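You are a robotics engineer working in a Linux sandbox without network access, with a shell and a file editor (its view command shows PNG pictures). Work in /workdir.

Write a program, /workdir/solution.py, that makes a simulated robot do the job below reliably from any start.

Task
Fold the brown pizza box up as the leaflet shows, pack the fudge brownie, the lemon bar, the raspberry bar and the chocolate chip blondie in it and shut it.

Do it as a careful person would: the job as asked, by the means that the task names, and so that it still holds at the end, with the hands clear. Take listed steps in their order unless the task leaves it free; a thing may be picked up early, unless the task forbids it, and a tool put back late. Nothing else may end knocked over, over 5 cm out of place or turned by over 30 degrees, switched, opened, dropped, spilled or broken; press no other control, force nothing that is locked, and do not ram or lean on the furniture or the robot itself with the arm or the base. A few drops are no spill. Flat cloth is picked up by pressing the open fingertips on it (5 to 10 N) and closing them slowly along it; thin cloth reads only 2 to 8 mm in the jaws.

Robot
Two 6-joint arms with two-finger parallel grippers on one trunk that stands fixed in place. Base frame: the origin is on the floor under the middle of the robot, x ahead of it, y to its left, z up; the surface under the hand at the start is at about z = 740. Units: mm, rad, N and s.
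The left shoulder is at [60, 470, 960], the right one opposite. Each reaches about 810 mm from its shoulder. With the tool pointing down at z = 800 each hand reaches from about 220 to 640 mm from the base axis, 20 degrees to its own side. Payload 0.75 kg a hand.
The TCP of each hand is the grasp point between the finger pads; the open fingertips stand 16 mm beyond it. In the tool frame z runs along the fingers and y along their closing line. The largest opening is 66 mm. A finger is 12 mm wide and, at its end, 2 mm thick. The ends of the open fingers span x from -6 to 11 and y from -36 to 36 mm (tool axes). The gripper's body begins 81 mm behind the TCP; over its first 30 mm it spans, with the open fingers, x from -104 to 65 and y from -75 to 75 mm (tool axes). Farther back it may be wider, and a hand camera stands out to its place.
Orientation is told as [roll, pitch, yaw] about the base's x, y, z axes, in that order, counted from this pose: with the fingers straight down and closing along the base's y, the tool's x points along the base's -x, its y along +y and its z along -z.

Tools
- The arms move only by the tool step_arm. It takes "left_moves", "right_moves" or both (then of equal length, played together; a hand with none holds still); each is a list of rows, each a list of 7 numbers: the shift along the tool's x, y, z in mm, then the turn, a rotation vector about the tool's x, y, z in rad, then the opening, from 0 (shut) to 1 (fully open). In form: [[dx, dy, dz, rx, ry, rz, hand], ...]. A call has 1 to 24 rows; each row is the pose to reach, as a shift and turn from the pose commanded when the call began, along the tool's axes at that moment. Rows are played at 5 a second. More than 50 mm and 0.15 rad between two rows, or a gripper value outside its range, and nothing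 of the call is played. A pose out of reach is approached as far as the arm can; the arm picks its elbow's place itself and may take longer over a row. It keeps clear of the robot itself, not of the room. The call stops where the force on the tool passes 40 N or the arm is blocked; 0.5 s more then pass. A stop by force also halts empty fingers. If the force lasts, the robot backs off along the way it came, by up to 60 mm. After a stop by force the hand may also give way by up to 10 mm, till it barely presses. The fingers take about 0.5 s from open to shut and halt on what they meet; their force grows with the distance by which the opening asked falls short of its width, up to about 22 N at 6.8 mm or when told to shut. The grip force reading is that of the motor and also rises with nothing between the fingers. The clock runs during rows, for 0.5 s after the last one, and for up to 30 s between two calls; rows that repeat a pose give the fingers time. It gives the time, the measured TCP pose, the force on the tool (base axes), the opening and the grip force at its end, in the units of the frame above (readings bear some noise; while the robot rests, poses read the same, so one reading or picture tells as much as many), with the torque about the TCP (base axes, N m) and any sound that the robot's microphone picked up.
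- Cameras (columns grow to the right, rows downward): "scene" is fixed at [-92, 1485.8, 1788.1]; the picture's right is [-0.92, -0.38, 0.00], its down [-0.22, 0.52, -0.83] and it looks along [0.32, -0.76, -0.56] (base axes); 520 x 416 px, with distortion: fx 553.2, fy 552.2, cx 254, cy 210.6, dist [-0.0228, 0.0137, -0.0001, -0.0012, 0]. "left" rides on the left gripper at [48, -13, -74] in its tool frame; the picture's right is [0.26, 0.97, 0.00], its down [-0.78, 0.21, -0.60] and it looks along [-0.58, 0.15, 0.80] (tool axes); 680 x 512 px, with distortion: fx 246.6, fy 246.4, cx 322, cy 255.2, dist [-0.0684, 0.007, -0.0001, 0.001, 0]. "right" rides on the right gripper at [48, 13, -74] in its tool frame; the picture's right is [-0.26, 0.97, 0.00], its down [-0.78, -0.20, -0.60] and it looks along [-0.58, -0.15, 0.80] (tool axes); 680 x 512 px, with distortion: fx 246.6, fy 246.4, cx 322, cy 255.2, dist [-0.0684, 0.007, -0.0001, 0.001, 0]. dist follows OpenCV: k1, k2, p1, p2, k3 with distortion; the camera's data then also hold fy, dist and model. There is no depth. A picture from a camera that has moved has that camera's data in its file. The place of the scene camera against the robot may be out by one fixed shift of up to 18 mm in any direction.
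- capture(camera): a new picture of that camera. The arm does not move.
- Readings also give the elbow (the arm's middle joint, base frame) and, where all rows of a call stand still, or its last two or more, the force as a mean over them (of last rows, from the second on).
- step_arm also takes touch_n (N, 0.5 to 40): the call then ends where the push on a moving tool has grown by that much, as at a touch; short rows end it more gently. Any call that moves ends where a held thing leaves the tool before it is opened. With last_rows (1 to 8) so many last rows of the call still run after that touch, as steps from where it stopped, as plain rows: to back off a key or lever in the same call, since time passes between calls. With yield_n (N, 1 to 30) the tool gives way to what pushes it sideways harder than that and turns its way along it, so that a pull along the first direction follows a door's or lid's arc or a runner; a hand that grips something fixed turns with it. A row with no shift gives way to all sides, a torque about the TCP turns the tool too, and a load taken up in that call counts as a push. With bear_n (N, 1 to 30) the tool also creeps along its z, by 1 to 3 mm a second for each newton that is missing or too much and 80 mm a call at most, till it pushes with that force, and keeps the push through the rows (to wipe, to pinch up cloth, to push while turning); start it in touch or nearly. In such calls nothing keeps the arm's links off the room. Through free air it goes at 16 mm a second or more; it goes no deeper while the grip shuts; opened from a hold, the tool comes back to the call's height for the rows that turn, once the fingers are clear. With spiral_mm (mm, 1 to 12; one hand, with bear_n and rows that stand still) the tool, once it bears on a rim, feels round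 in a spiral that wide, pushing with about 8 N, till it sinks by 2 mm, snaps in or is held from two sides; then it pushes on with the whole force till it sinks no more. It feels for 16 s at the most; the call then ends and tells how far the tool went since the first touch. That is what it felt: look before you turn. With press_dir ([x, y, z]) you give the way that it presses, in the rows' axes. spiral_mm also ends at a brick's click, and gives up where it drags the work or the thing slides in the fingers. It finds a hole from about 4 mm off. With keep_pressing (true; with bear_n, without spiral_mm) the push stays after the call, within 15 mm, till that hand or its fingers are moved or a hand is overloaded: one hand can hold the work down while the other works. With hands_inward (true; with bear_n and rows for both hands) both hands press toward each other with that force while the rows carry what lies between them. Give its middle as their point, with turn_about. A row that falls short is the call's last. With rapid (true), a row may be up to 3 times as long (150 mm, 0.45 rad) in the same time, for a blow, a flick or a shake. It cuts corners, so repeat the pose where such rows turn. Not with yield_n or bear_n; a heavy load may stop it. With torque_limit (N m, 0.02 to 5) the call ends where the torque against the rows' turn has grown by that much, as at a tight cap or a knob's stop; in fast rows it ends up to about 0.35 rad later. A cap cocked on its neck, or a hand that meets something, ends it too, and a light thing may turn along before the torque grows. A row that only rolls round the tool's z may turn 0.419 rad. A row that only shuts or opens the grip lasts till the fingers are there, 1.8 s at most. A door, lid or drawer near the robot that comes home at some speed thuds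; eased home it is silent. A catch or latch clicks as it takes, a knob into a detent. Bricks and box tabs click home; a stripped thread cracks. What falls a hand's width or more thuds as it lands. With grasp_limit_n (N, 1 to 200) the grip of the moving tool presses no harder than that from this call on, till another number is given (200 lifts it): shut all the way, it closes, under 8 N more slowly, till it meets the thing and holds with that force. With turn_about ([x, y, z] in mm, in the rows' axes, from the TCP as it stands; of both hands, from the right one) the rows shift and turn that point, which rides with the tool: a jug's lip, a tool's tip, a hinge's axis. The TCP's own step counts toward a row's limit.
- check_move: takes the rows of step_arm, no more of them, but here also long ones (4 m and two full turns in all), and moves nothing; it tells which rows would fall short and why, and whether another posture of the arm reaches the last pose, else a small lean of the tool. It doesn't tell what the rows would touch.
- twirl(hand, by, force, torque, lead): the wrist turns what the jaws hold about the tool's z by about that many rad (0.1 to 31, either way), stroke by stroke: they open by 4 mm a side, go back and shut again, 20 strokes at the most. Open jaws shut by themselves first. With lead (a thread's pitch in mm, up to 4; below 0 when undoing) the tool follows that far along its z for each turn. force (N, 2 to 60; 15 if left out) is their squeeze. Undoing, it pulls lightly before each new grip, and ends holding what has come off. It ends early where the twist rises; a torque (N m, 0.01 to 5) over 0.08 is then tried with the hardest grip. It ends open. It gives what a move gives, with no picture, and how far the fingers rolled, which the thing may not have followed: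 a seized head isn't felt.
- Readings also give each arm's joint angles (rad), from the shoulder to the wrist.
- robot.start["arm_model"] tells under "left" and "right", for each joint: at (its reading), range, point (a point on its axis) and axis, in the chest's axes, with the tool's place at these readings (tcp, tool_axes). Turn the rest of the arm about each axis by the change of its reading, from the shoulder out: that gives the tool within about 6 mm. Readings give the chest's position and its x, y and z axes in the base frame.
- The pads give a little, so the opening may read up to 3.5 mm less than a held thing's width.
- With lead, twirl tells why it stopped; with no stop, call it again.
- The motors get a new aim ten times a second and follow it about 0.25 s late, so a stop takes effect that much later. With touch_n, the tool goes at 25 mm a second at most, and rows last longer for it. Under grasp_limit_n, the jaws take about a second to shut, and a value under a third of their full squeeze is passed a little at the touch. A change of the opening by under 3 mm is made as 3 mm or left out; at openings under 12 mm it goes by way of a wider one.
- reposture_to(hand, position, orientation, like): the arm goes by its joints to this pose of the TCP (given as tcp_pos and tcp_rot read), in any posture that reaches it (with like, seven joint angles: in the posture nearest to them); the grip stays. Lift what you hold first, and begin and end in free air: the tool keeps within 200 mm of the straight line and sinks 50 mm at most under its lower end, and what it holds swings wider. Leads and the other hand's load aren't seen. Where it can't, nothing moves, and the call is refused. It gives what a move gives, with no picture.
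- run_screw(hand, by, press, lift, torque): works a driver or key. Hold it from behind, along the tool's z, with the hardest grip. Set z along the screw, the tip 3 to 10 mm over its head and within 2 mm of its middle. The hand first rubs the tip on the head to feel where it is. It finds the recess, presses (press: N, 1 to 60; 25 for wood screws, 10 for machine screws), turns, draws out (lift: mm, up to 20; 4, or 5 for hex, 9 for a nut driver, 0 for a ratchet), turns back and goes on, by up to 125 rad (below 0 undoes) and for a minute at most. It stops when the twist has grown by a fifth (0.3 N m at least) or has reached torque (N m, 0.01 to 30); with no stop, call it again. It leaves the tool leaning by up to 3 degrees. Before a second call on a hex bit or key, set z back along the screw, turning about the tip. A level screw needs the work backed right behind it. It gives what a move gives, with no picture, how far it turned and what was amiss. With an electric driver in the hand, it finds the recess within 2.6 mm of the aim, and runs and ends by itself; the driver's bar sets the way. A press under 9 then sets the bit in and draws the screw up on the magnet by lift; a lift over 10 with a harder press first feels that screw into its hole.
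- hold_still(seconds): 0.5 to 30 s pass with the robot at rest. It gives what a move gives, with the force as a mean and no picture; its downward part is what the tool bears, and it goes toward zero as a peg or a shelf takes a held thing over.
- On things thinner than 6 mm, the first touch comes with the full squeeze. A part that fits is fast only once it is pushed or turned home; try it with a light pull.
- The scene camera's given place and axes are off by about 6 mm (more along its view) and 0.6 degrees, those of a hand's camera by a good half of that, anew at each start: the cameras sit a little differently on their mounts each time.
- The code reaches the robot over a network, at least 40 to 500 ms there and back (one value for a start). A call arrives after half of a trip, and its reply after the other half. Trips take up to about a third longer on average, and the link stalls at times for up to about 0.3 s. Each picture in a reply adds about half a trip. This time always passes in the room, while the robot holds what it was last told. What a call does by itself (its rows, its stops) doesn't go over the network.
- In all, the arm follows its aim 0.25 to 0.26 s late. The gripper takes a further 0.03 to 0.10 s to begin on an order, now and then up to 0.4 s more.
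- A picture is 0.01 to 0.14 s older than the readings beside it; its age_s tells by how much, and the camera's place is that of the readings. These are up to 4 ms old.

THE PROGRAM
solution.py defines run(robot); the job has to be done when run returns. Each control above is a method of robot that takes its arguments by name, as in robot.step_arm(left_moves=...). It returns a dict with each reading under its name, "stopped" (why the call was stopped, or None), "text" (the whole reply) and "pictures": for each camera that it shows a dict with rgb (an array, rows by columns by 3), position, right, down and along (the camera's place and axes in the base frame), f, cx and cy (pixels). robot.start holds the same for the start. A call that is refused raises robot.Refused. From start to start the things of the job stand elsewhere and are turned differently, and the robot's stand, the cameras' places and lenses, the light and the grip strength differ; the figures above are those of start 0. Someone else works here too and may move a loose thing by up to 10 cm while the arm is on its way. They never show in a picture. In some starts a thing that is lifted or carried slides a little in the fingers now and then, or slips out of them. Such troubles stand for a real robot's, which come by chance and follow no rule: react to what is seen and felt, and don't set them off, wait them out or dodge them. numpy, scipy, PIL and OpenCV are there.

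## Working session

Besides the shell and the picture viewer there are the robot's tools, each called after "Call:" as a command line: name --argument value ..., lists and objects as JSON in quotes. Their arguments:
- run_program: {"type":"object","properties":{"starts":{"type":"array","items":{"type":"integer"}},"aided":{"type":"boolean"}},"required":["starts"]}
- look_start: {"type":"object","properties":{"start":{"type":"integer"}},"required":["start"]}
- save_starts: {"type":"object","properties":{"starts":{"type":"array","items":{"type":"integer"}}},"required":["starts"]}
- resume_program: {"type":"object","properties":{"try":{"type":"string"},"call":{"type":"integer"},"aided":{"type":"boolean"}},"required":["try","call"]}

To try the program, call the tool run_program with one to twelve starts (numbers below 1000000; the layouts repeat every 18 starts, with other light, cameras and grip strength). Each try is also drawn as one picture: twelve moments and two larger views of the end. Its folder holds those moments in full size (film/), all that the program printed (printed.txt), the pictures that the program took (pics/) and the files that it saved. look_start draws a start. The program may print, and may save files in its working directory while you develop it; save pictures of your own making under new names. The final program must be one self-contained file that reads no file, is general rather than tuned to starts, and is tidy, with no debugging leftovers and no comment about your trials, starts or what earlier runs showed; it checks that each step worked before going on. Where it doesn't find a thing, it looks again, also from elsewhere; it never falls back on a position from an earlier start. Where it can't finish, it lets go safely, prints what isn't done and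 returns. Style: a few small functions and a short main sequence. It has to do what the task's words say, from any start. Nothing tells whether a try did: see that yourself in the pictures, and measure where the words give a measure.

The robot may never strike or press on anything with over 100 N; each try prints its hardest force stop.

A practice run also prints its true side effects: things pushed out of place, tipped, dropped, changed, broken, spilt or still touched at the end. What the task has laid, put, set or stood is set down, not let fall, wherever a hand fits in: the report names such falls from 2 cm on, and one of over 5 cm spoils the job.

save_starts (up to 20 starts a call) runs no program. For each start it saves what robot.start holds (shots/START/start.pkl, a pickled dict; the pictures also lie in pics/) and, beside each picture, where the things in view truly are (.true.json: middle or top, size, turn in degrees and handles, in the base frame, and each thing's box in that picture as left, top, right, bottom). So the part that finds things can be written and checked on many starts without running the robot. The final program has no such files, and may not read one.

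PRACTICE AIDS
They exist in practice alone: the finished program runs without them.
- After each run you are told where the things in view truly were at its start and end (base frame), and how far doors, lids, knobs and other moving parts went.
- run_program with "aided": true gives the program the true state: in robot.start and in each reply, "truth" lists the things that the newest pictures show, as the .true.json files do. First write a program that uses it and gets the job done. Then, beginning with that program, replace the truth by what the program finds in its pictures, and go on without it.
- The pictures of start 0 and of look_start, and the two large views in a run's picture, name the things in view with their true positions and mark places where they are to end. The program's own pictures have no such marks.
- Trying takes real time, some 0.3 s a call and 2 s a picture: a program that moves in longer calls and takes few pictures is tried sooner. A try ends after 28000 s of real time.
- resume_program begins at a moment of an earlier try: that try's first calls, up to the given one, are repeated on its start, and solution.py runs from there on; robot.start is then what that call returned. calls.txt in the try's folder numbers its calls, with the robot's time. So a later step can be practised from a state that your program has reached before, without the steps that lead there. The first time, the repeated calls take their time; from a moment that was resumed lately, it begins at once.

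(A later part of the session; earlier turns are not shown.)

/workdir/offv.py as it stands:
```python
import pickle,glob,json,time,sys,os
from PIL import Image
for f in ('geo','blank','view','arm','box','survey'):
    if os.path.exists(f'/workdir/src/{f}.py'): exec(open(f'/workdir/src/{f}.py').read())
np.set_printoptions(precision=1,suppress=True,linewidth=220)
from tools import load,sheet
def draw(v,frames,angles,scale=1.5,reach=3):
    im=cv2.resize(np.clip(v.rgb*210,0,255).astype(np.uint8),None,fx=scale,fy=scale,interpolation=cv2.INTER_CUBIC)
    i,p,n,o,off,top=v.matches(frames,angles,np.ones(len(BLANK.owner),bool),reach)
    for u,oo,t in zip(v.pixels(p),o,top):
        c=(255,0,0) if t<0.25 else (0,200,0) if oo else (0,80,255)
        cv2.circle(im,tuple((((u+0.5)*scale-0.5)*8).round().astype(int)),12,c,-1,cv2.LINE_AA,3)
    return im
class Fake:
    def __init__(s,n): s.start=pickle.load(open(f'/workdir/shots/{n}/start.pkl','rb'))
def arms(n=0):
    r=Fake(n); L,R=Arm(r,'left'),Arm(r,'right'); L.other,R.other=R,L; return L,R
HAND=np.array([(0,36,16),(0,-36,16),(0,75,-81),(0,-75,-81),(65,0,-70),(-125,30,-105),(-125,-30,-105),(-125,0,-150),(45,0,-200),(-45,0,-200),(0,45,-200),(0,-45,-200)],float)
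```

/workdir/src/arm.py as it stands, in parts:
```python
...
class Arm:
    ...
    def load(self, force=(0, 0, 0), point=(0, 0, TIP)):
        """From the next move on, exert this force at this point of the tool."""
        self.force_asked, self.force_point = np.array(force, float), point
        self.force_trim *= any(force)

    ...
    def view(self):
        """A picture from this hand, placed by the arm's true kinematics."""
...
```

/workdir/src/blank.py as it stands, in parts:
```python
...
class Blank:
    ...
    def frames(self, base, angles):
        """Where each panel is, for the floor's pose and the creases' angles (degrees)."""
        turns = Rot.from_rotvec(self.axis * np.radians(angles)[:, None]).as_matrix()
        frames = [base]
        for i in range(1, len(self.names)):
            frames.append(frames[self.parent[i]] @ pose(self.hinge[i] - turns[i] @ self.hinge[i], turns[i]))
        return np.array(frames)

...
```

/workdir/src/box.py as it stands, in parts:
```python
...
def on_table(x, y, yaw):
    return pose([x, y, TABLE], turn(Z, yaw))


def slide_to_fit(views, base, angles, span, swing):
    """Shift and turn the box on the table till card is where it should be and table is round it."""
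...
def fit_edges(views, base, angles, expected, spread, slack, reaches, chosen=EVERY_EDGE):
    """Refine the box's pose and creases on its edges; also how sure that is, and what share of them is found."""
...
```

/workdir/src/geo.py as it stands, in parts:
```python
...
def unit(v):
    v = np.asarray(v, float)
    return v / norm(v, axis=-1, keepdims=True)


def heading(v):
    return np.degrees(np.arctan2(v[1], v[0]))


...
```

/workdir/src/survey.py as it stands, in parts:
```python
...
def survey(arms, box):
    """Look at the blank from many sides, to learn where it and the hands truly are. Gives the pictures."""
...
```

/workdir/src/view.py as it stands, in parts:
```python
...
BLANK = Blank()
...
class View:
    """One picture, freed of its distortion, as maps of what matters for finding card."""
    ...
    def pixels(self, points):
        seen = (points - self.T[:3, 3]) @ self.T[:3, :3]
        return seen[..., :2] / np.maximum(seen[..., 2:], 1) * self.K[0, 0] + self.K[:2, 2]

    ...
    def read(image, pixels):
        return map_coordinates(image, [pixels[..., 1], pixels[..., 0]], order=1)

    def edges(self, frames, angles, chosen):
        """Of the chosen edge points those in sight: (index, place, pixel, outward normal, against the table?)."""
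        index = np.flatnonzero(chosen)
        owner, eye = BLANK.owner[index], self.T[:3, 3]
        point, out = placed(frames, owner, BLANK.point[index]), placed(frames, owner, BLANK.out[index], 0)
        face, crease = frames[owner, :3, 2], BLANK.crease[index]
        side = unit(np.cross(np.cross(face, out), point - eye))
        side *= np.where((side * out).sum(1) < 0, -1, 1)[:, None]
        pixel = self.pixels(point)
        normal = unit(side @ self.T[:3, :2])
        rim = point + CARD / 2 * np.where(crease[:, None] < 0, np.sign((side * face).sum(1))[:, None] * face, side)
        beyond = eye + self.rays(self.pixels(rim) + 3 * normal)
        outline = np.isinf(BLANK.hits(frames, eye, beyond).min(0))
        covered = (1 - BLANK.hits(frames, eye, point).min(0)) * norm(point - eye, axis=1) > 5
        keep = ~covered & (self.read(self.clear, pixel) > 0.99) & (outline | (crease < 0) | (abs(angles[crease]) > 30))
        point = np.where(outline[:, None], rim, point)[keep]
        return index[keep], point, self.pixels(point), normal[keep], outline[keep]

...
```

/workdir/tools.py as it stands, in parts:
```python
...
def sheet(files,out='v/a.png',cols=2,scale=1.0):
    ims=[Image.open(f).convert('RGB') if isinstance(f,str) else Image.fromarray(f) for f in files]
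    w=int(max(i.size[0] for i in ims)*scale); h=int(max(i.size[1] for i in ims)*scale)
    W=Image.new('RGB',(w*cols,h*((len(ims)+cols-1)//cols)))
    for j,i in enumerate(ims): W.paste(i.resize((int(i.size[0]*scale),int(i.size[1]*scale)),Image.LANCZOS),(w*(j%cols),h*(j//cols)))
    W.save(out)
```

Call:
run_program --starts '[2,3,5,6,10,14,15]' --aided true

```text
start 2: the program ran to its end; ended at 60 s after 53 calls; force stops 0; side effects: none; picture: runs/083_start2/film.png
truly, at the start (base frame, mm): brown pizza box middle [360.0, 124.0, 741.0], turned 1.0 degrees; fudge brownie middle [529.0, -236.0, 754.0], turned 96.0 degrees; brown pizza box inside top [360.0, 126.0, 743.0], turned 1.0 degrees; lemon bar middle [525.0, -161.0, 754.0], turned 94.0 degrees; raspberry bar middle [419.0, -241.0, 754.0], turned 92.0 degrees; chocolate chip blondie middle [416.0, -166.0, 754.0], turned 90.0 degrees; brown pizza box front wall middle [362.0, 1.0, 741.0], turned to -0.0 degrees (shut 90.0, open 0.0); brown pizza box wall top middle [363.0, -29.0, 741.0], turned to -0.0 degrees (shut 90.0, open 0.0); brown pizza box inner wall middle [363.0, -58.0, 741.0], turned to -0.0 degrees (shut 90.0, open 0.0); brown pizza box left front ear middle [244.0, 0.0, 741.0], turned to -0.0 degrees (shut 90.0, open 0.0); brown pizza box left side middle [242.0, 122.0, 741.0], turned to 0.0 degrees (shut 90.0, open 0.0); brown pizza box right front ear middle [480.0, 3.0, 741.0], turned to -0.0 degrees (shut 90.0, open 0.0); brown pizza box right side middle [479.0, 126.0, 741.0], turned to 0.0 degrees (shut 90.0, open 0.0); brown pizza box back wall middle [359.0, 247.0, 741.0], turned to -0.0 degrees (shut 90.0, open 0.0); small baking sheet middle [472.0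, -201.0, 746.0], turned 93.0 degrees; brown pizza box left back ear middle [241.0, 245.0, 741.0], turned to 0.0 degrees (shut 90.0, open 0.0)
truly, at the end (base frame, mm): brown pizza box middle [360.0, 124.0, 741.0], turned 1.0 degrees; fudge brownie middle [529.0, -236.0, 754.0], turned 96.0 degrees; brown pizza box inside top [360.0, 126.0, 743.0], turned 1.0 degrees; lemon bar middle [525.0, -161.0, 754.0], turned 94.0 degrees; raspberry bar middle [419.0, -241.0, 754.0], turned 92.0 degrees; chocolate chip blondie middle [416.0, -166.0, 754.0], turned 90.0 degrees; small baking sheet middle [472.0, -201.0, 746.0], turned 93.0 degrees; brown pizza box inner wall middle [363.0, -58.0, 741.0], turned to -0.0 degrees (shut 90.0, open 0.0); baby shoe middle [316.0, 580.0, 761.0], turned -96.0 degrees; brown pizza box wall top middle [363.0, -29.0, 741.0], turned to -0.0 degrees (shut 90.0, open 0.0); brown pizza box lid flap middle [355.0, 479.0, 741.0], turned to 0.0 degrees (shut 90.0, open 0.0); air vent middle [360.0, -445.0, 751.0], turned -90.0 degrees; brown pizza box front wall middle [362.0, 1.0, 741.0], turned to -0.0 degrees (shut 90.0, open 0.0); brown pizza box left front ear middle [244.0, 0.0, 741.0], turned to -0.0 degrees (shut 90.0, open 0.0); baby shoe middle [316.0, 670.0, 761.0], turned -84.0 degrees; bottle collar middle [450.0, -445.0, 752.0], turned -90.0 degrees
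truly, parts that move: brown pizza box front wall turns from 90 (shut) to 0 (open) degrees: -0 at the start, -0 to -0 on the way, -0 at the end; brown pizza box wall top turns from 90 (shut) to 0 (open) degrees: -0 at the start, -0 to -0 on the way, -0 at the end; brown pizza box inner wall turns from 90 (shut) to 0 (open) degrees: -0 at the start, -0 to -0 on the way, -0 at the end; brown pizza box left front ear turns from 90 (shut) to 0 (open) degrees: -0 at the start, -0 to -0 on the way, -0 at the end; brown pizza box left side turns from 90 (shut) to 0 (open) degrees: 0 at the start, 0 to 0 on the way, 0 at the end; brown pizza box right front ear turns from 90 (shut) to 0 (open) degrees: -0 at the start, -0 to -0 on the way, -0 at the end; brown pizza box right side turns from 90 (shut) to 0 (open) degrees: 0 at the start, 0 to 0 on the way, 0 at the end; brown pizza box back wall turns from 90 (shut) to 0 (open) degrees: -0 at the start, -0 to -0 on the way, -0 at the end
misfit [1.3 3.6 1.5 4.7 3.3 2.8 1.  1.1 1.1 3.  1.4]
gauge [-1.  -0.   0.   0.   0.   0.2]
== mark s 53 60s

start 3: the program ran to its end; ended at 70 s after 53 calls; force stops 0; side effects: none; picture: runs/083_start3/film.png
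truly, at the start (base frame, mm): brown pizza box middle [510.0, 313.0, 741.0], turned -3.0 degrees; fudge brownie middle [438.0, -100.0, 754.0], turned -56.0 degrees; brown pizza box inside top [510.0, 314.0, 743.0], turned -3.0 degrees; lemon bar middle [477.0, -164.0, 754.0], turned -58.0 degrees; raspberry bar middle [532.0, -43.0, 754.0], turned -60.0 degrees; chocolate chip blondie middle [571.0, -107.0, 754.0], turned -62.0 degrees; brown pizza box left front ear middle [385.0, 197.0, 741.0], turned to -0.0 degrees (shut 90.0, open 0.0); brown pizza box left side middle [392.0, 320.0, 741.0], turned to 0.0 degrees (shut 90.0, open 0.0); brown pizza box front wall middle [503.0, 190.0, 741.0], turned to -0.0 degrees (shut 90.0, open 0.0); brown pizza box wall top middle [501.0, 160.0, 741.0], turned to -0.0 degrees (shut 90.0, open 0.0); brown pizza box inner wall middle [499.0, 130.0, 741.0], turned to -0.0 degrees (shut 90.0, open 0.0); small baking sheet middle [505.0, -103.0, 746.0], turned -59.0 degrees; air vent middle [460.0, -295.0, 751.0], turned -90.0 degrees; handle ring middle [375.0, -350.0, 757.0], turned -90.0 degrees; brown pizza box left back ear middle [400.0, 442.0, 741.0], turned to 0.0 degrees (shut 90.0, open 0.0); bottle nipple middle [450.0, -380.0, 758.0], turned -90.0 degrees
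truly, at the end (base frame, mm): brown pizza box middle [510.0, 313.0, 741.0], turned -3.0 degrees; fudge brownie middle [438.0, -100.0, 754.0], turned -56.0 degrees; brown pizza box inside top [510.0, 314.0, 743.0], turned -3.0 degrees; lemon bar middle [477.0, -164.0, 754.0], turned -58.0 degrees; raspberry bar middle [532.0, -43.0, 754.0], turned -60.0 degrees; chocolate chip blondie middle [571.0, -107.0, 754.0], turned -62.0 degrees; small baking sheet middle [505.0, -103.0, 746.0], turned -59.0 degrees; brown pizza box left lid wing middle [417.0, 563.0, 741.0], turned to 0.0 degrees (shut 90.0, open 0.0); brown pizza box inner wall middle [499.0, 130.0, 741.0], turned to -0.0 degrees (shut 90.0, open 0.0); brown pizza box left back ear middle [400.0, 442.0, 741.0], turned to 0.0 degrees (shut 90.0, open 0.0); brown pizza box wall top middle [501.0, 160.0, 741.0], turned to -0.0 degrees (shut 90.0, open 0.0); brown pizza box left front ear middle [385.0, 197.0, 741.0], turned to -0.0 degrees (shut 90.0, open 0.0); brown pizza box lid middle [525.0, 554.0, 741.0], turned to 0.0 degrees (shut 90.0, open 0.0); brown pizza box back wall middle [518.0, 436.0, 741.0], turned to -0.0 degrees (shut 90.0, open 0.0); brown pizza box front wall middle [503.0, 190.0, 741.0], turned to -0.0 degrees (shut 90.0, open 0.0); handle ring middle [375.0, -350.0, 757.0], turned -90.0 degrees
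truly, parts that move: brown pizza box left front ear turns from 90 (shut) to 0 (open) degrees: -0 at the start, -0 to -0 on the way, -0 at the end; brown pizza box left side turns from 90 (shut) to 0 (open) degrees: 0 at the start, 0 to 0 on the way, 0 at the end; brown pizza box front wall turns from 90 (shut) to 0 (open) degrees: -0 at the start, -0 to -0 on the way, -0 at the end; brown pizza box wall top turns from 90 (shut) to 0 (open) degrees: -0 at the start, -0 to -0 on the way, -0 at the end; brown pizza box inner wall turns from 90 (shut) to 0 (open) degrees: -0 at the start, -0 to -0 on the way, -0 at the end; brown pizza box left back ear turns from 90 (shut) to 0 (open) degrees: 0 at the start, 0 to 0 on the way, 0 at the end; brown pizza box left lid wing turns from 90 (shut) to 0 (open) degrees: 0 at the start, 0 to 0 on the way, 0 at the end; brown pizza box lid turns from 90 (shut) to 0 (open) degrees: 0 at the start, 0 to 0 on the way, 0 at the end
misfit [1.2 3.9 2.  1.4 4.2 2.4 1.1 1.2 0.6 1.8 1.4]
gauge [-1.   2.2 -0.   0.   0.   0.5]
== mark s 53 70s

start 5: the program ran to its end; ended at 131 s after 121 calls; force stops 0; side effects: none; picture: runs/083_start5/film.png
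truly, at the start (base frame, mm): brown pizza box middle [328.0, 285.0, 741.0], turned 12.0 degrees; fudge brownie middle [584.0, -174.0, 754.0], turned 98.0 degrees; brown pizza box inside top [327.0, 286.0, 743.0], turned 12.0 degrees; lemon bar middle [578.0, -99.0, 754.0], turned 96.0 degrees; raspberry bar middle [475.0, -184.0, 754.0], turned 94.0 degrees; chocolate chip blondie middle [468.0, -109.0, 754.0], turned 92.0 degrees; air vent middle [360.0, -295.0, 751.0], turned -90.0 degrees; bottle collar middle [450.0, -295.0, 752.0], turned -90.0 degrees; small baking sheet middle [526.0, -141.0, 746.0], turned 95.0 degrees; travel cap middle [535.0, -310.0, 761.0], turned -90.0 degrees; training bottle middle [435.0, -390.0, 789.0], turned -90.0 degrees; bottle nipple middle [350.0, -380.0, 758.0], turned -90.0 degrees; handle ring middle [275.0, -350.0, 757.0], turned -90.0 degrees; brown pizza box wall top middle [360.0, 135.0, 741.0], turned to -0.0 degrees (shut 90.0, open 0.0); brown pizza box front wall middle [354.0, 164.0, 741.0], turned to -0.0 degrees (shut 90.0, open 0.0); brown pizza box inner wall middle [366.0, 106.0, 741.0], turned to -0.0 degrees (shut 90.0, open 0.0)
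truly, at the end (base frame, mm): brown pizza box middle [328.0, 285.0, 741.0], turned 12.0 degrees; brown pizza box inside top [327.0, 286.0, 743.0], turned 12.0 degrees; lemon bar middle [578.0, -99.0, 754.0], turned 96.0 degrees; raspberry bar middle [475.0, -184.0, 754.0], turned 94.0 degrees; chocolate chip blondie middle [468.0, -109.0, 754.0], turned 92.0 degrees; training bottle middle [435.0, -390.0, 789.0], turned -90.0 degrees; bottle nipple middle [350.0, -380.0, 758.0], turned -90.0 degrees; air vent middle [360.0, -295.0, 751.0], turned -90.0 degrees; handle ring middle [275.0, -350.0, 757.0], turned -90.0 degrees; bottle collar middle [450.0, -295.0, 752.0], turned -90.0 degrees; brown pizza box right lid wing middle [382.0, 547.0, 741.0], turned to 0.0 degrees (shut 90.0, open 0.0); brown pizza box lid middle [277.0, 521.0, 741.0], turned to -0.0 degrees (shut 90.0, open 0.0); brown pizza box right back ear middle [417.0, 429.0, 741.0], turned to 0.0 degrees (shut 90.0, open 0.0); brown pizza box back wall middle [302.0, 405.0, 741.0], turned to -0.0 degrees (shut 90.0, open 0.0); travel cap middle [535.0, -310.0, 761.0], turned -90.0 degrees; brown pizza box lid flap middle [253.0, 632.0, 741.0], turned to 0.0 degrees (shut 90.0, open 0.0)
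truly, parts that move: brown pizza box wall top turns from 90 (shut) to 0 (open) degrees: -0 at the start, -0 to -0 on the way, -0 at the end; brown pizza box front wall turns from 90 (shut) to 0 (open) degrees: -0 at the start, -0 to -0 on the way, -0 at the end; brown pizza box inner wall turns from 90 (shut) to 0 (open) degrees: -0 at the start, -0 to -0 on the way, -0 at the end; brown pizza box left front ear turns from 90 (shut) to 0 (open) degrees: -0 at the start, -0 to -0 on the way, -0 at the end; brown pizza box right lid wing turns from 90 (shut) to 0 (open) degrees: 0 at the start, 0 to 0 on the way, 0 at the end; brown pizza box right back ear turns from 90 (shut) to 0 (open) degrees: 0 at the start, 0 to 0 on the way, 0 at the end; brown pizza box lid turns from 90 (shut) to 0 (open) degrees: -0 at the start, -0 to -0 on the way, -0 at the end; brown pizza box back wall turns from 90 (shut) to 0 (open) degrees: -0 at the start, -0 to -0 on the way, -0 at the end
TROUBLE the flat box is not found

start 6: the program ran to its end; ended at 85 s after 53 calls; force stops 0; side effects: none; picture: runs/083_start6/film.png
truly, at the start (base frame, mm): brown pizza box middle [442.0, 93.0, 741.0], turned -19.0 degrees; fudge brownie middle [680.0, -244.0, 754.0], turned 89.0 degrees; brown pizza box inside top [442.0, 94.0, 743.0], turned -19.0 degrees; lemon bar middle [686.0, -169.0, 754.0], turned 87.0 degrees; raspberry bar middle [571.0, -236.0, 754.0], turned 85.0 degrees; chocolate chip blondie middle [576.0, -161.0, 754.0], turned 83.0 degrees; brown pizza box left side middle [330.0, 131.0, 741.0], turned to 0.0 degrees (shut 90.0, open 0.0); brown pizza box left front ear middle [290.0, 15.0, 741.0], turned to -0.0 degrees (shut 90.0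, open 0.0); brown pizza box front wall middle [402.0, -24.0, 741.0], turned to -0.0 degrees (shut 90.0, open 0.0); brown pizza box wall top middle [392.0, -52.0, 741.0], turned to -0.0 degrees (shut 90.0, open 0.0); brown pizza box inner wall middle [383.0, -80.0, 741.0], turned to -0.0 degrees (shut 90.0, open 0.0); brown pizza box left back ear middle [369.0, 247.0, 741.0], turned to 0.0 degrees (shut 90.0, open 0.0); brown pizza box back wall middle [481.0, 210.0, 741.0], turned to -0.0 degrees (shut 90.0, open 0.0); brown pizza box right side middle [553.0, 55.0, 741.0], turned to 0.0 degrees (shut 90.0, open 0.0); brown pizza box right front ear middle [514.0, -61.0, 741.0], turned to -0.0 degrees (shut 90.0, open 0.0); air vent middle [410.0, -395.0, 751.0], turned -90.0 degrees
truly, at the end (base frame, mm): brown pizza box middle [442.0, 93.0, 741.0], turned -19.0 degrees; fudge brownie middle [680.0, -244.0, 754.0], turned 89.0 degrees; brown pizza box inside top [442.0, 94.0, 743.0], turned -19.0 degrees; lemon bar middle [686.0, -169.0, 754.0], turned 87.0 degrees; raspberry bar middle [571.0, -236.0, 754.0], turned 85.0 degrees; chocolate chip blondie middle [576.0, -161.0, 754.0], turned 83.0 degrees; brown pizza box inner wall middle [383.0, -80.0, 741.0], turned to -0.0 degrees (shut 90.0, open 0.0); air vent middle [410.0, -395.0, 751.0], turned -90.0 degrees; brown pizza box wall top middle [392.0, -52.0, 741.0], turned to -0.0 degrees (shut 90.0, open 0.0); bottle collar middle [500.0, -395.0, 752.0], turned -90.0 degrees; brown pizza box front wall middle [402.0, -24.0, 741.0], turned to -0.0 degrees (shut 90.0, open 0.0); brown pizza box right front ear middle [514.0, -61.0, 741.0], turned to -0.0 degrees (shut 90.0, open 0.0); baby shoe middle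 [366.0, 630.0, 761.0], turned -96.0 degrees; handle ring middle [325.0, -450.0, 757.0], turned -90.0 degrees; bottle nipple middle [400.0, -480.0, 758.0], turned -90.0 degrees; small baking sheet middle [628.0, -203.0, 746.0], turned 86.0 degrees
truly, parts that move: brown pizza box left side turns from 90 (shut) to 0 (open) degrees: 0 at the start, 0 to 0 on the way, 0 at the end; brown pizza box left front ear turns from 90 (shut) to 0 (open) degrees: -0 at the start, -0 to -0 on the way, -0 at the end; brown pizza box front wall turns from 90 (shut) to 0 (open) degrees: -0 at the start, -0 to -0 on the way, -0 at the end; brown pizza box wall top turns from 90 (shut) to 0 (open) degrees: -0 at the start, -0 to -0 on the way, -0 at the end; brown pizza box inner wall turns from 90 (shut) to 0 (open) degrees: -0 at the start, -0 to -0 on the way, -0 at the end; brown pizza box left back ear turns from 90 (shut) to 0 (open) degrees: 0 at the start, 0 to 0 on the way, 0 at the end; brown pizza box back wall turns from 90 (shut) to 0 (open) degrees: -0 at the start, -0 to -0 on the way, -0 at the end; brown pizza box right side turns from 90 (shut) to 0 (open) degrees: 0 at the start, 0 to 0 on the way, 0 at the end
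misfit [1.5 2.  1.6 2.  3.  4.2 1.1 1.4 1.2 3.  1.1]
gauge [ 1.2 -0.9  0.   0.   0.  -0.5]
== mark s 53 85s

start 10: the program ran to its end; ended at 67 s after 53 calls; force stops 0; side effects: none; picture: runs/083_start10/film.png
truly, at the start (base frame, mm): brown pizza box middle [411.0, 228.0, 741.0], turned -10.0 degrees; fudge brownie middle [350.0, -124.0, 754.0], turned -99.0 degrees; brown pizza box inside top [411.0, 229.0, 743.0], turned -10.0 degrees; lemon bar middle [335.0, -197.0, 754.0], turned -101.0 degrees; raspberry bar middle [458.0, -146.0, 754.0], turned -103.0 degrees; chocolate chip blondie middle [442.0, -219.0, 754.0], turned -105.0 degrees; travel cap middle [535.0, -360.0, 761.0], turned -90.0 degrees; bottle collar middle [450.0, -345.0, 752.0], turned -90.0 degrees; training bottle middle [435.0, -440.0, 789.0], turned -90.0 degrees; air vent middle [360.0, -345.0, 751.0], turned -90.0 degrees; small baking sheet middle [396.0, -172.0, 746.0], turned -102.0 degrees; name band middle [535.0, -455.0, 749.0], turned -90.0 degrees; bottle nipple middle [350.0, -430.0, 758.0], turned -90.0 degrees; handle ring middle [275.0, -400.0, 757.0], turned -90.0 degrees; brown pizza box left front ear middle [273.0, 128.0, 741.0], turned to -0.0 degrees (shut 90.0, open 0.0); brown pizza box front wall middle [389.0, 106.0, 741.0], turned to -0.0 degrees (shut 90.0, open 0.0)
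truly, at the end (base frame, mm): brown pizza box middle [411.0, 228.0, 741.0], turned -10.0 degrees; fudge brownie middle [350.0, -124.0, 754.0], turned -99.0 degrees; brown pizza box inside top [411.0, 229.0, 743.0], turned -10.0 degrees; lemon bar middle [335.0, -197.0, 754.0], turned -101.0 degrees; small baking sheet middle [396.0, -172.0, 746.0], turned -102.0 degrees; brown pizza box inner wall middle [379.0, 48.0, 741.0], turned to -0.0 degrees (shut 90.0, open 0.0); brown pizza box wall top middle [384.0, 77.0, 741.0], turned to -0.0 degrees (shut 90.0, open 0.0); brown pizza box left lid wing middle [348.0, 488.0, 741.0], turned to 0.0 degrees (shut 90.0, open 0.0); brown pizza box front wall middle [389.0, 106.0, 741.0], turned to -0.0 degrees (shut 90.0, open 0.0); bottle collar middle [450.0, -345.0, 752.0], turned -90.0 degrees; brown pizza box lid middle [454.0, 465.0, 741.0], turned to 0.0 degrees (shut 90.0, open 0.0); baby shoe middle [316.0, 680.0, 761.0], turned -96.0 degrees; brown pizza box lid flap middle [474.0, 577.0, 741.0], turned to 0.0 degrees (shut 90.0, open 0.0); brown pizza box left back ear middle [317.0, 369.0, 741.0], turned to 0.0 degrees (shut 90.0, open 0.0); brown pizza box right front ear middle [505.0, 86.0, 741.0], turned to -0.0 degrees (shut 90.0, open 0.0); brown pizza box left front ear middle [273.0, 128.0, 741.0], turned to -0.0 degrees (shut 90.0, open 0.0)
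truly, parts that move: brown pizza box left front ear turns from 90 (shut) to 0 (open) degrees: -0 at the start, -0 to -0 on the way, -0 at the end; brown pizza box front wall turns from 90 (shut) to 0 (open) degrees: -0 at the start, -0 to -0 on the way, -0 at the end; brown pizza box wall top turns from 90 (shut) to 0 (open) degrees: -0 at the start, -0 to -0 on the way, -0 at the end; brown pizza box inner wall turns from 90 (shut) to 0 (open) degrees: -0 at the start, -0 to -0 on the way, -0 at the end; brown pizza box left side turns from 90 (shut) to 0 (open) degrees: 0 at the start, 0 to 0 on the way, 0 at the end; brown pizza box lid turns from 90 (shut) to 0 (open) degrees: 0 at the start, 0 to 0 on the way, 0 at the end; brown pizza box left lid wing turns from 90 (shut) to 0 (open) degrees: 0 at the start, 0 to 0 on the way, 0 at the end; brown pizza box back wall turns from 90 (shut) to 0 (open) degrees: -0 at the start, -0 to -0 on the way, -0 at the end
misfit [0.9 4.  2.6 3.4 2.  4.3 1.3 0.8 1.  2.6 1.1]
gauge [ 0.7 -1.2  0.   0.   0.   0.1]
== mark s 53 67s

start 14: the program ran to its end; ended at 64 s after 53 calls; force stops 0; side effects: none; picture: runs/083_start14/film.png
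truly, at the start (base frame, mm): brown pizza box middle [396.0, 294.0, 741.0], turned -14.0 degrees; fudge brownie middle [370.0, -104.0, 754.0], turned -6.0 degrees; brown pizza box inside top [397.0, 296.0, 743.0], turned -14.0 degrees; lemon bar middle [445.0, -115.0, 754.0], turned -8.0 degrees; raspberry bar middle [387.0, 5.0, 754.0], turned -10.0 degrees; chocolate chip blondie middle [461.0, -6.0, 754.0], turned -12.0 degrees; small baking sheet middle [416.0, -55.0, 746.0], turned -9.0 degrees; brown pizza box inner wall middle [351.0, 117.0, 741.0], turned to -0.0 degrees (shut 90.0, open 0.0); brown pizza box wall top middle [358.0, 146.0, 741.0], turned to -0.0 degrees (shut 90.0, open 0.0); brown pizza box front wall middle [366.0, 175.0, 741.0], turned to -0.0 degrees (shut 90.0, open 0.0); brown pizza box left front ear middle [252.0, 205.0, 741.0], turned to -0.0 degrees (shut 90.0, open 0.0); brown pizza box left side middle [282.0, 324.0, 741.0], turned to 0.0 degrees (shut 90.0, open 0.0); air vent middle [360.0, -245.0, 751.0], turned -90.0 degrees; brown pizza box right front ear middle [480.0, 146.0, 741.0], turned to -0.0 degrees (shut 90.0, open 0.0); bottle collar middle [450.0, -245.0, 752.0], turned -90.0 degrees; brown pizza box right side middle [511.0, 265.0, 741.0], turned to 0.0 degrees (shut 90.0, open 0.0)
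truly, at the end (base frame, mm): brown pizza box middle [396.0, 294.0, 741.0], turned -14.0 degrees; fudge brownie middle [370.0, -104.0, 754.0], turned -6.0 degrees; brown pizza box inside top [397.0, 296.0, 743.0], turned -14.0 degrees; lemon bar middle [445.0, -115.0, 754.0], turned -8.0 degrees; raspberry bar middle [387.0, 5.0, 754.0], turned -10.0 degrees; chocolate chip blondie middle [461.0, -6.0, 754.0], turned -12.0 degrees; small baking sheet middle [416.0, -55.0, 746.0], turned -9.0 degrees; air vent middle [360.0, -245.0, 751.0], turned -90.0 degrees; brown pizza box inner wall middle [351.0, 117.0, 741.0], turned to -0.0 degrees (shut 90.0, open 0.0); bottle collar middle [450.0, -245.0, 752.0], turned -90.0 degrees; brown pizza box left lid wing middle [353.0, 558.0, 741.0], turned to 0.0 degrees (shut 90.0, open 0.0); brown pizza box wall top middle [358.0, 146.0, 741.0], turned to -0.0 degrees (shut 90.0, open 0.0); brown pizza box left back ear middle [313.0, 442.0, 741.0], turned to 0.0 degrees (shut 90.0, open 0.0); brown pizza box lid middle [456.0, 528.0, 741.0], turned to 0.0 degrees (shut 90.0, open 0.0); handle ring middle [275.0, -300.0, 757.0], turned -90.0 degrees; brown pizza box back wall middle [427.0, 414.0, 741.0], turned to -0.0 degrees (shut 90.0, open 0.0)
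truly, parts that move: brown pizza box inner wall turns from 90 (shut) to 0 (open) degrees: -0 at the start, -0 to -0 on the way, -0 at the end; brown pizza box wall top turns from 90 (shut) to 0 (open) degrees: -0 at the start, -0 to -0 on the way, -0 at the end; brown pizza box front wall turns from 90 (shut) to 0 (open) degrees: -0 at the start, -0 to -0 on the way, -0 at the end; brown pizza box left front ear turns from 90 (shut) to 0 (open) degrees: -0 at the start, -0 to -0 on the way, -0 at the end; brown pizza box left side turns from 90 (shut) to 0 (open) degrees: 0 at the start, 0 to 0 on the way, 0 at the end; brown pizza box right front ear turns from 90 (shut) to 0 (open) degrees: -0 at the start, -0 to -0 on the way, -0 at the end; brown pizza box right side turns from 90 (shut) to 0 (open) degrees: 0 at the start, 0 to 0 on the way, 0 at the end; brown pizza box lid turns from 90 (shut) to 0 (open) degrees: 0 at the start, 0 to 0 on the way, 0 at the end
misfit [2.7 2.3 2.6 3.9 3.3 3.5 2.5 0.6 1.1 3.6 1. ]
gauge [ 3.7  1.  -0.   0.   0.   0.3]
== mark s 53 64s

start 15: the program ran to its end; ended at 57 s after 53 calls; force stops 0; side effects: none; picture: runs/083_start15/film.png
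truly, at the start (base frame, mm): brown pizza box middle [384.0, 136.0, 741.0], turned 34.0 degrees; fudge brownie middle [433.0, -167.0, 754.0], turned 179.0 degrees; brown pizza box inside top [383.0, 138.0, 743.0], turned 34.0 degrees; lemon bar middle [358.0, -162.0, 754.0], turned 177.0 degrees; raspberry bar middle [426.0, -276.0, 754.0], turned 175.0 degrees; chocolate chip blondie middle [351.0, -271.0, 754.0], turned 173.0 degrees; small baking sheet middle [392.0, -219.0, 746.0], turned 176.0 degrees; brown pizza box left side middle [286.0, 70.0, 741.0], turned to 0.0 degrees (shut 90.0, open 0.0); brown pizza box front wall middle [453.0, 34.0, 741.0], turned to -0.0 degrees (shut 90.0, open 0.0); brown pizza box left front ear middle [355.0, -32.0, 741.0], turned to -0.0 degrees (shut 90.0, open 0.0); brown pizza box back wall middle [315.0, 238.0, 741.0], turned to -0.0 degrees (shut 90.0, open 0.0); brown pizza box left back ear middle [218.0, 171.0, 741.0], turned to 0.0 degrees (shut 90.0, open 0.0); brown pizza box wall top middle [470.0, 9.0, 741.0], turned to -0.0 degrees (shut 90.0, open 0.0); air vent middle [360.0, -445.0, 751.0], turned -90.0 degrees; brown pizza box right side middle [482.0, 202.0, 741.0], turned to 0.0 degrees (shut 90.0, open 0.0); brown pizza box inner wall middle [487.0, -15.0, 741.0], turned to -0.0 degrees (shut 90.0, open 0.0)
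truly, at the end (base frame, mm): brown pizza box middle [384.0, 136.0, 741.0], turned 34.0 degrees; fudge brownie middle [433.0, -167.0, 754.0], turned 179.0 degrees; brown pizza box inside top [383.0, 138.0, 743.0], turned 34.0 degrees; lemon bar middle [358.0, -162.0, 754.0], turned 177.0 degrees; raspberry bar middle [426.0, -276.0, 754.0], turned 175.0 degrees; chocolate chip blondie middle [351.0, -271.0, 754.0], turned 173.0 degrees; small baking sheet middle [392.0, -219.0, 746.0], turned 176.0 degrees; brown pizza box left front ear middle [355.0, -32.0, 741.0], turned to -0.0 degrees (shut 90.0, open 0.0); baby shoe middle [316.0, 580.0, 761.0], turned -96.0 degrees; air vent middle [360.0, -445.0, 751.0], turned -90.0 degrees; brown pizza box right lid wing middle [336.0, 399.0, 741.0], turned to 0.0 degrees (shut 90.0, open 0.0); baby shoe middle [316.0, 670.0, 761.0], turned -84.0 degrees; bottle collar middle [450.0, -445.0, 752.0], turned -90.0 degrees; brown pizza box inner wall middle [487.0, -15.0, 741.0], turned to -0.0 degrees (shut 90.0, open 0.0); shoe basket middle [500.0, 625.0, 762.0], turned -90.0 degrees; brown pizza box wall top middle [470.0, 9.0, 741.0], turned to -0.0 degrees (shut 90.0, open 0.0)
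truly, parts that move: brown pizza box left side turns from 90 (shut) to 0 (open) degrees: 0 at the start, 0 to 0 on the way, 0 at the end; brown pizza box front wall turns from 90 (shut) to 0 (open) degrees: -0 at the start, -0 to -0 on the way, -0 at the end; brown pizza box left front ear turns from 90 (shut) to 0 (open) degrees: -0 at the start, -0 to -0 on the way, -0 at the end; brown pizza box back wall turns from 90 (shut) to 0 (open) degrees: -0 at the start, -0 to -0 on the way, -0 at the end; brown pizza box left back ear turns from 90 (shut) to 0 (open) degrees: 0 at the start, 0 to 0 on the way, 0 at the end; brown pizza box wall top turns from 90 (shut) to 0 (open) degrees: -0 at the start, -0 to -0 on the way, -0 at the end; brown pizza box right side turns from 90 (shut) to 0 (open) degrees: 0 at the start, 0 to 0 on the way, 0 at the end; brown pizza box inner wall turns from 90 (shut) to 0 (open) degrees: -0 at the start, -0 to -0 on the way, -0 at the end
misfit [2.4 1.4 1.  1.3 2.  0.7 1.4 0.6 0.6]
gauge [ 6.9 -2.4  0.   0.   0.   0. ]
== mark s 53 57s
```

```bash
cd /workdir && ls runs/083_start5 runs/083_start5/pics | head -30; cat > t20.py <<'E'
from offv import *
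ims=[]
for s,pose_ in ((5,(328,285,12)),(15,(384,136,34))):
    f=[x[:-4] for x in sorted(glob.glob(f'runs/083_start{s}/pics/*.png')) if not os.path.basename(x).startswith('000')][:14]
    flat=np.zeros(len(BLANK.names))
    b0=slide_to_fit([View(load(f[0]),'scene')],on_table(430,220,0),flat,240,48); print(b0[:2,3],heading(b0[:3,0]))
    for x in f[1:]:
        v=View(load(x),x.split('_')[-1])
        base = slide_to_fit([v], b0, flat, 30, 6)
        b1, _, sureness, share = fit_edges([v], base, flat, flat, flat + 0.01, [30, 30, 30, 5, 5, 5], (14, 9, 6, 3, 2, 2))
        print(x[-10:],base[:2,3],round(heading(base[:3,0])),b1[:3,3],f'{share:.2f}')
        if share<0.7: ims.append(draw(v,BLANK.frames(b1,flat),flat,1))
sheet(ims[:9],cols=3,scale=0.66)
E
python t20.py
```

```text
runs/083_start5:
calls.txt
film
film.png
pics
printed.txt
solution.py

runs/083_start5/pics:
000_left.json
000_left.png
000_right.json
000_right.png
000_scene.json
000_scene.png
002_scene.json
002_scene.png
005_left.json
005_left.png
009_left.json
009_left.png
012_left.json
012_left.png
016_left.json
016_left.png
019_left.json
019_left.png
023_left.json
023_left.png
026_left.json
[318.9 274.2] 11.25
s/005_left [297.5 266.1] 9 [300.3 272.9 740.2] 0.87
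s/009_left [298.4 320. ] 9 [321.  303.2 738.1] 0.65
s/012_left [334.  315.8] 11 [334.7 311.9 749.5] 0.86
s/016_left [361.3 311.2] 14 [354.7 310.  751.4] 0.71
s/019_left [304.2 271.3] 10 [307.6 274.5 740.3] 0.68
s/023_left [315.2 273.7] 9 [323.2 283.1 744.3] 0.73
s/026_left [291.1 280.1] 10 [298.5 278.9 738.5] 0.96
/030_right [326.3 275.3] 12 [325.9 277.8 736.7] 0.58
/033_right [339.8 286.4] 11 [338.9 282.  747.5] 0.60
/037_right [335.  288.8] 10 [337.1 279.8 741.4] 0.77
/041_right [329.9 276.4] 11 [329.  277.9 740.9] 0.59
/044_right [319.7 308.8] 11 [323.3 288.  750.1] 0.73
/048_right [353.2 292.1] 6 [350.7 292.9 739.7] 0.30
[395.4 144.3] 33.75
s/005_left [400.6 143. ] 36 [405.2 142.6 734.8] 0.89
s/009_left [403.1 172.9] 43 [408.5 154.8 772.2] 0.17
s/012_left [396.5 109. ] 34 [393.3 117.9 739.9] 0.91
s/016_left [381.   92.6] 38 [374.9 108.1 740.5] 0.88
s/019_left [402.8 153.4] 38 [396.6 148.8 732.3] 0.76
s/023_left [390.2 145.2] 36 [385.8 135.5 736. ] 0.84
s/026_left [390.9 150.4] 32 [408.5 156.3 735.4] 0.69
/030_right [388.1 134.8] 29 [387.  129.1 741.7] 0.67
/033_right [393.6 147.6] 29 [387.  136.9 751.6] 0.72
/037_right [370.  185.9] 28 [387.1 137.  748.9] 0.89
/041_right [395.4 144.3] 29 [386.5 139.8 751. ] 0.81
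/044_right [397.6 168.3] 29 [398.6 141.5 758.3] 0.78
/048_right [389.3 153.7] 35 [390.2 148.6 758.1] 0.46
```

View /workdir/v/a.png

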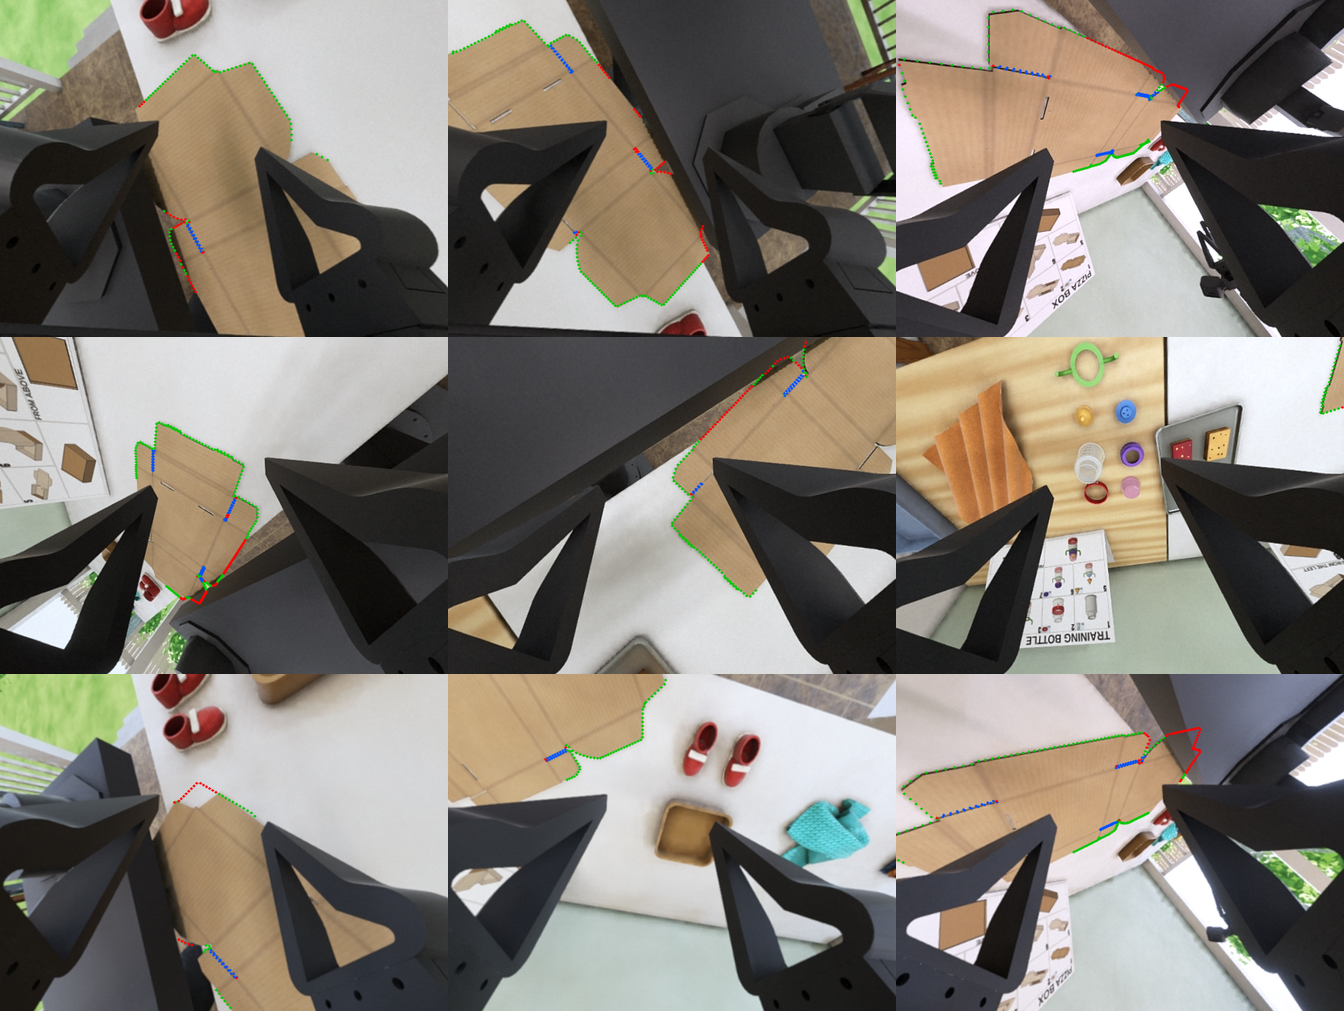

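```bash
cd /workdir && python - <<'E'
s=open('src/view.py').read()
s=s.replace("""        point = np.where(outline[:, None], rim, point)[keep]
""","""        keep &= ~outline | (self.read(self.grey, self.pixels(rim) + 7 * normal) > -0.55)
        point = np.where(outline[:, None], rim, point)[keep]
""")
open('src/view.py','w').write(s)
E
python t20.py
cat > t21.py <<'E'
from offv import *
def survey_of(d):
    P=pickle.load(open(glob.glob(d+'/**/survey.pkl',recursive=True)[0],'rb')); base,TR,S=P[-3:]; P=P[:-3]
    f=[x[:-4] for x in sorted(glob.glob(d+'/pics/*.png')) if not os.path.basename(x).startswith('000') and 'scene' not in x]
    V=[]
    for (c,T),x in zip(P,f): v=View(load(x),c); v.T=T; V.append(v)
    return V,base,TR,S
if __name__=='__main__':
  ims=[]
  for s in (2,3,6,10,14,15):
    V,base,TR,S=survey_of(f'runs/083_start{s}')
    G=np.mgrid[800:130:-4,850:-450:-4,740:741].reshape(3,-1).T.astype(float); sh=(168,325)
    seen=np.zeros(len(G)); pale=np.zeros(len(G)); col=np.zeros((len(G),3))
    for v in V[:13]:
        px=v.pixels(G); ray=unit(G-v.T[:3,3]); ok=(v.read(v.clear,px)>0.99)&(ray@v.T[:3,2]>0.3)
        w=ok*ray[:,2]**4
        c=np.stack([v.read(v.rgb[...,k],px) for k in range(3)],1)
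        seen+=w; pale+=w*((c.min(1)>0.8*c.max(1))&(c[:,1]>0.72)); col+=w[:,None]*c
    ims.append((np.clip(col/(seen[:,None]+1e-9),0,1.2)*210).astype(np.uint8).reshape(*sh,3))
    ims.append(np.stack([pale/(seen+1e-9)*255,(pale>0.5*seen)*255,np.clip(seen,0,1)*255],1).astype(np.uint8).reshape(*sh,3))
  sheet(ims,cols=4,scale=1.1)
E
python t21.py
```

```text
[318.9 274.2] 11.25
s/005_left [297.5 266.1] 9 [300.3 272.9 740.2] 0.87
s/009_left [298.4 320. ] 9 [320.8 303.8 739. ] 0.71
s/012_left [334.  315.8] 11 [334.7 311.9 749.5] 0.89
s/016_left [361.3 311.2] 14 [354.7 310.  751.4] 0.78
s/019_left [304.2 271.3] 10 [307.5 274.5 740.3] 0.86
s/023_left [315.2 273.7] 9 [323.2 283.1 744.3] 0.81
s/026_left [291.1 280.1] 10 [298.5 278.9 738.5] 0.96
/030_right [326.3 275.3] 12 [325.9 277.8 736.6] 0.82
/033_right [339.8 286.4] 11 [338.6 281.8 747.7] 0.82
/037_right [335.  288.8] 10 [337.1 279.8 741.4] 0.77
/041_right [329.9 276.4] 11 [328.9 277.9 741. ] 0.72
/044_right [319.7 308.8] 11 [323.3 287.9 750.3] 0.92
/048_right [353.2 292.1] 6 [350.7 292.9 739.7] 0.30
[395.4 144.3] 33.75
s/005_left [400.6 143. ] 36 [405.2 142.6 734.8] 0.89
s/009_left [403.1 172.9] 43 [407.4 152.7 761.2] 0.16
s/012_left [396.5 109. ] 34 [393.3 117.9 739.9] 0.91
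s/016_left [381.   92.6] 38 [374.9 108.1 740.5] 0.89
s/019_left [402.8 153.4] 38 [396.6 148.8 732.3] 0.85
s/023_left [390.2 145.2] 36 [385.8 135.5 736. ] 0.84
s/026_left [390.9 150.4] 32 [408.5 156.3 735.4] 0.69
/030_right [388.1 134.8] 29 [387.1 129.1 741.7] 0.88
/033_right [393.6 147.6] 29 [387.  136.9 751.6] 0.89
/037_right [370.  185.9] 28 [387.  137.2 748.9] 0.89
/041_right [395.4 144.3] 29 [386.5 139.8 751. ] 0.82
/044_right [397.6 168.3] 29 [398.5 141.5 758.3] 0.92
/048_right [389.3 153.7] 35 [390.2 148.6 758.1] 0.46
```

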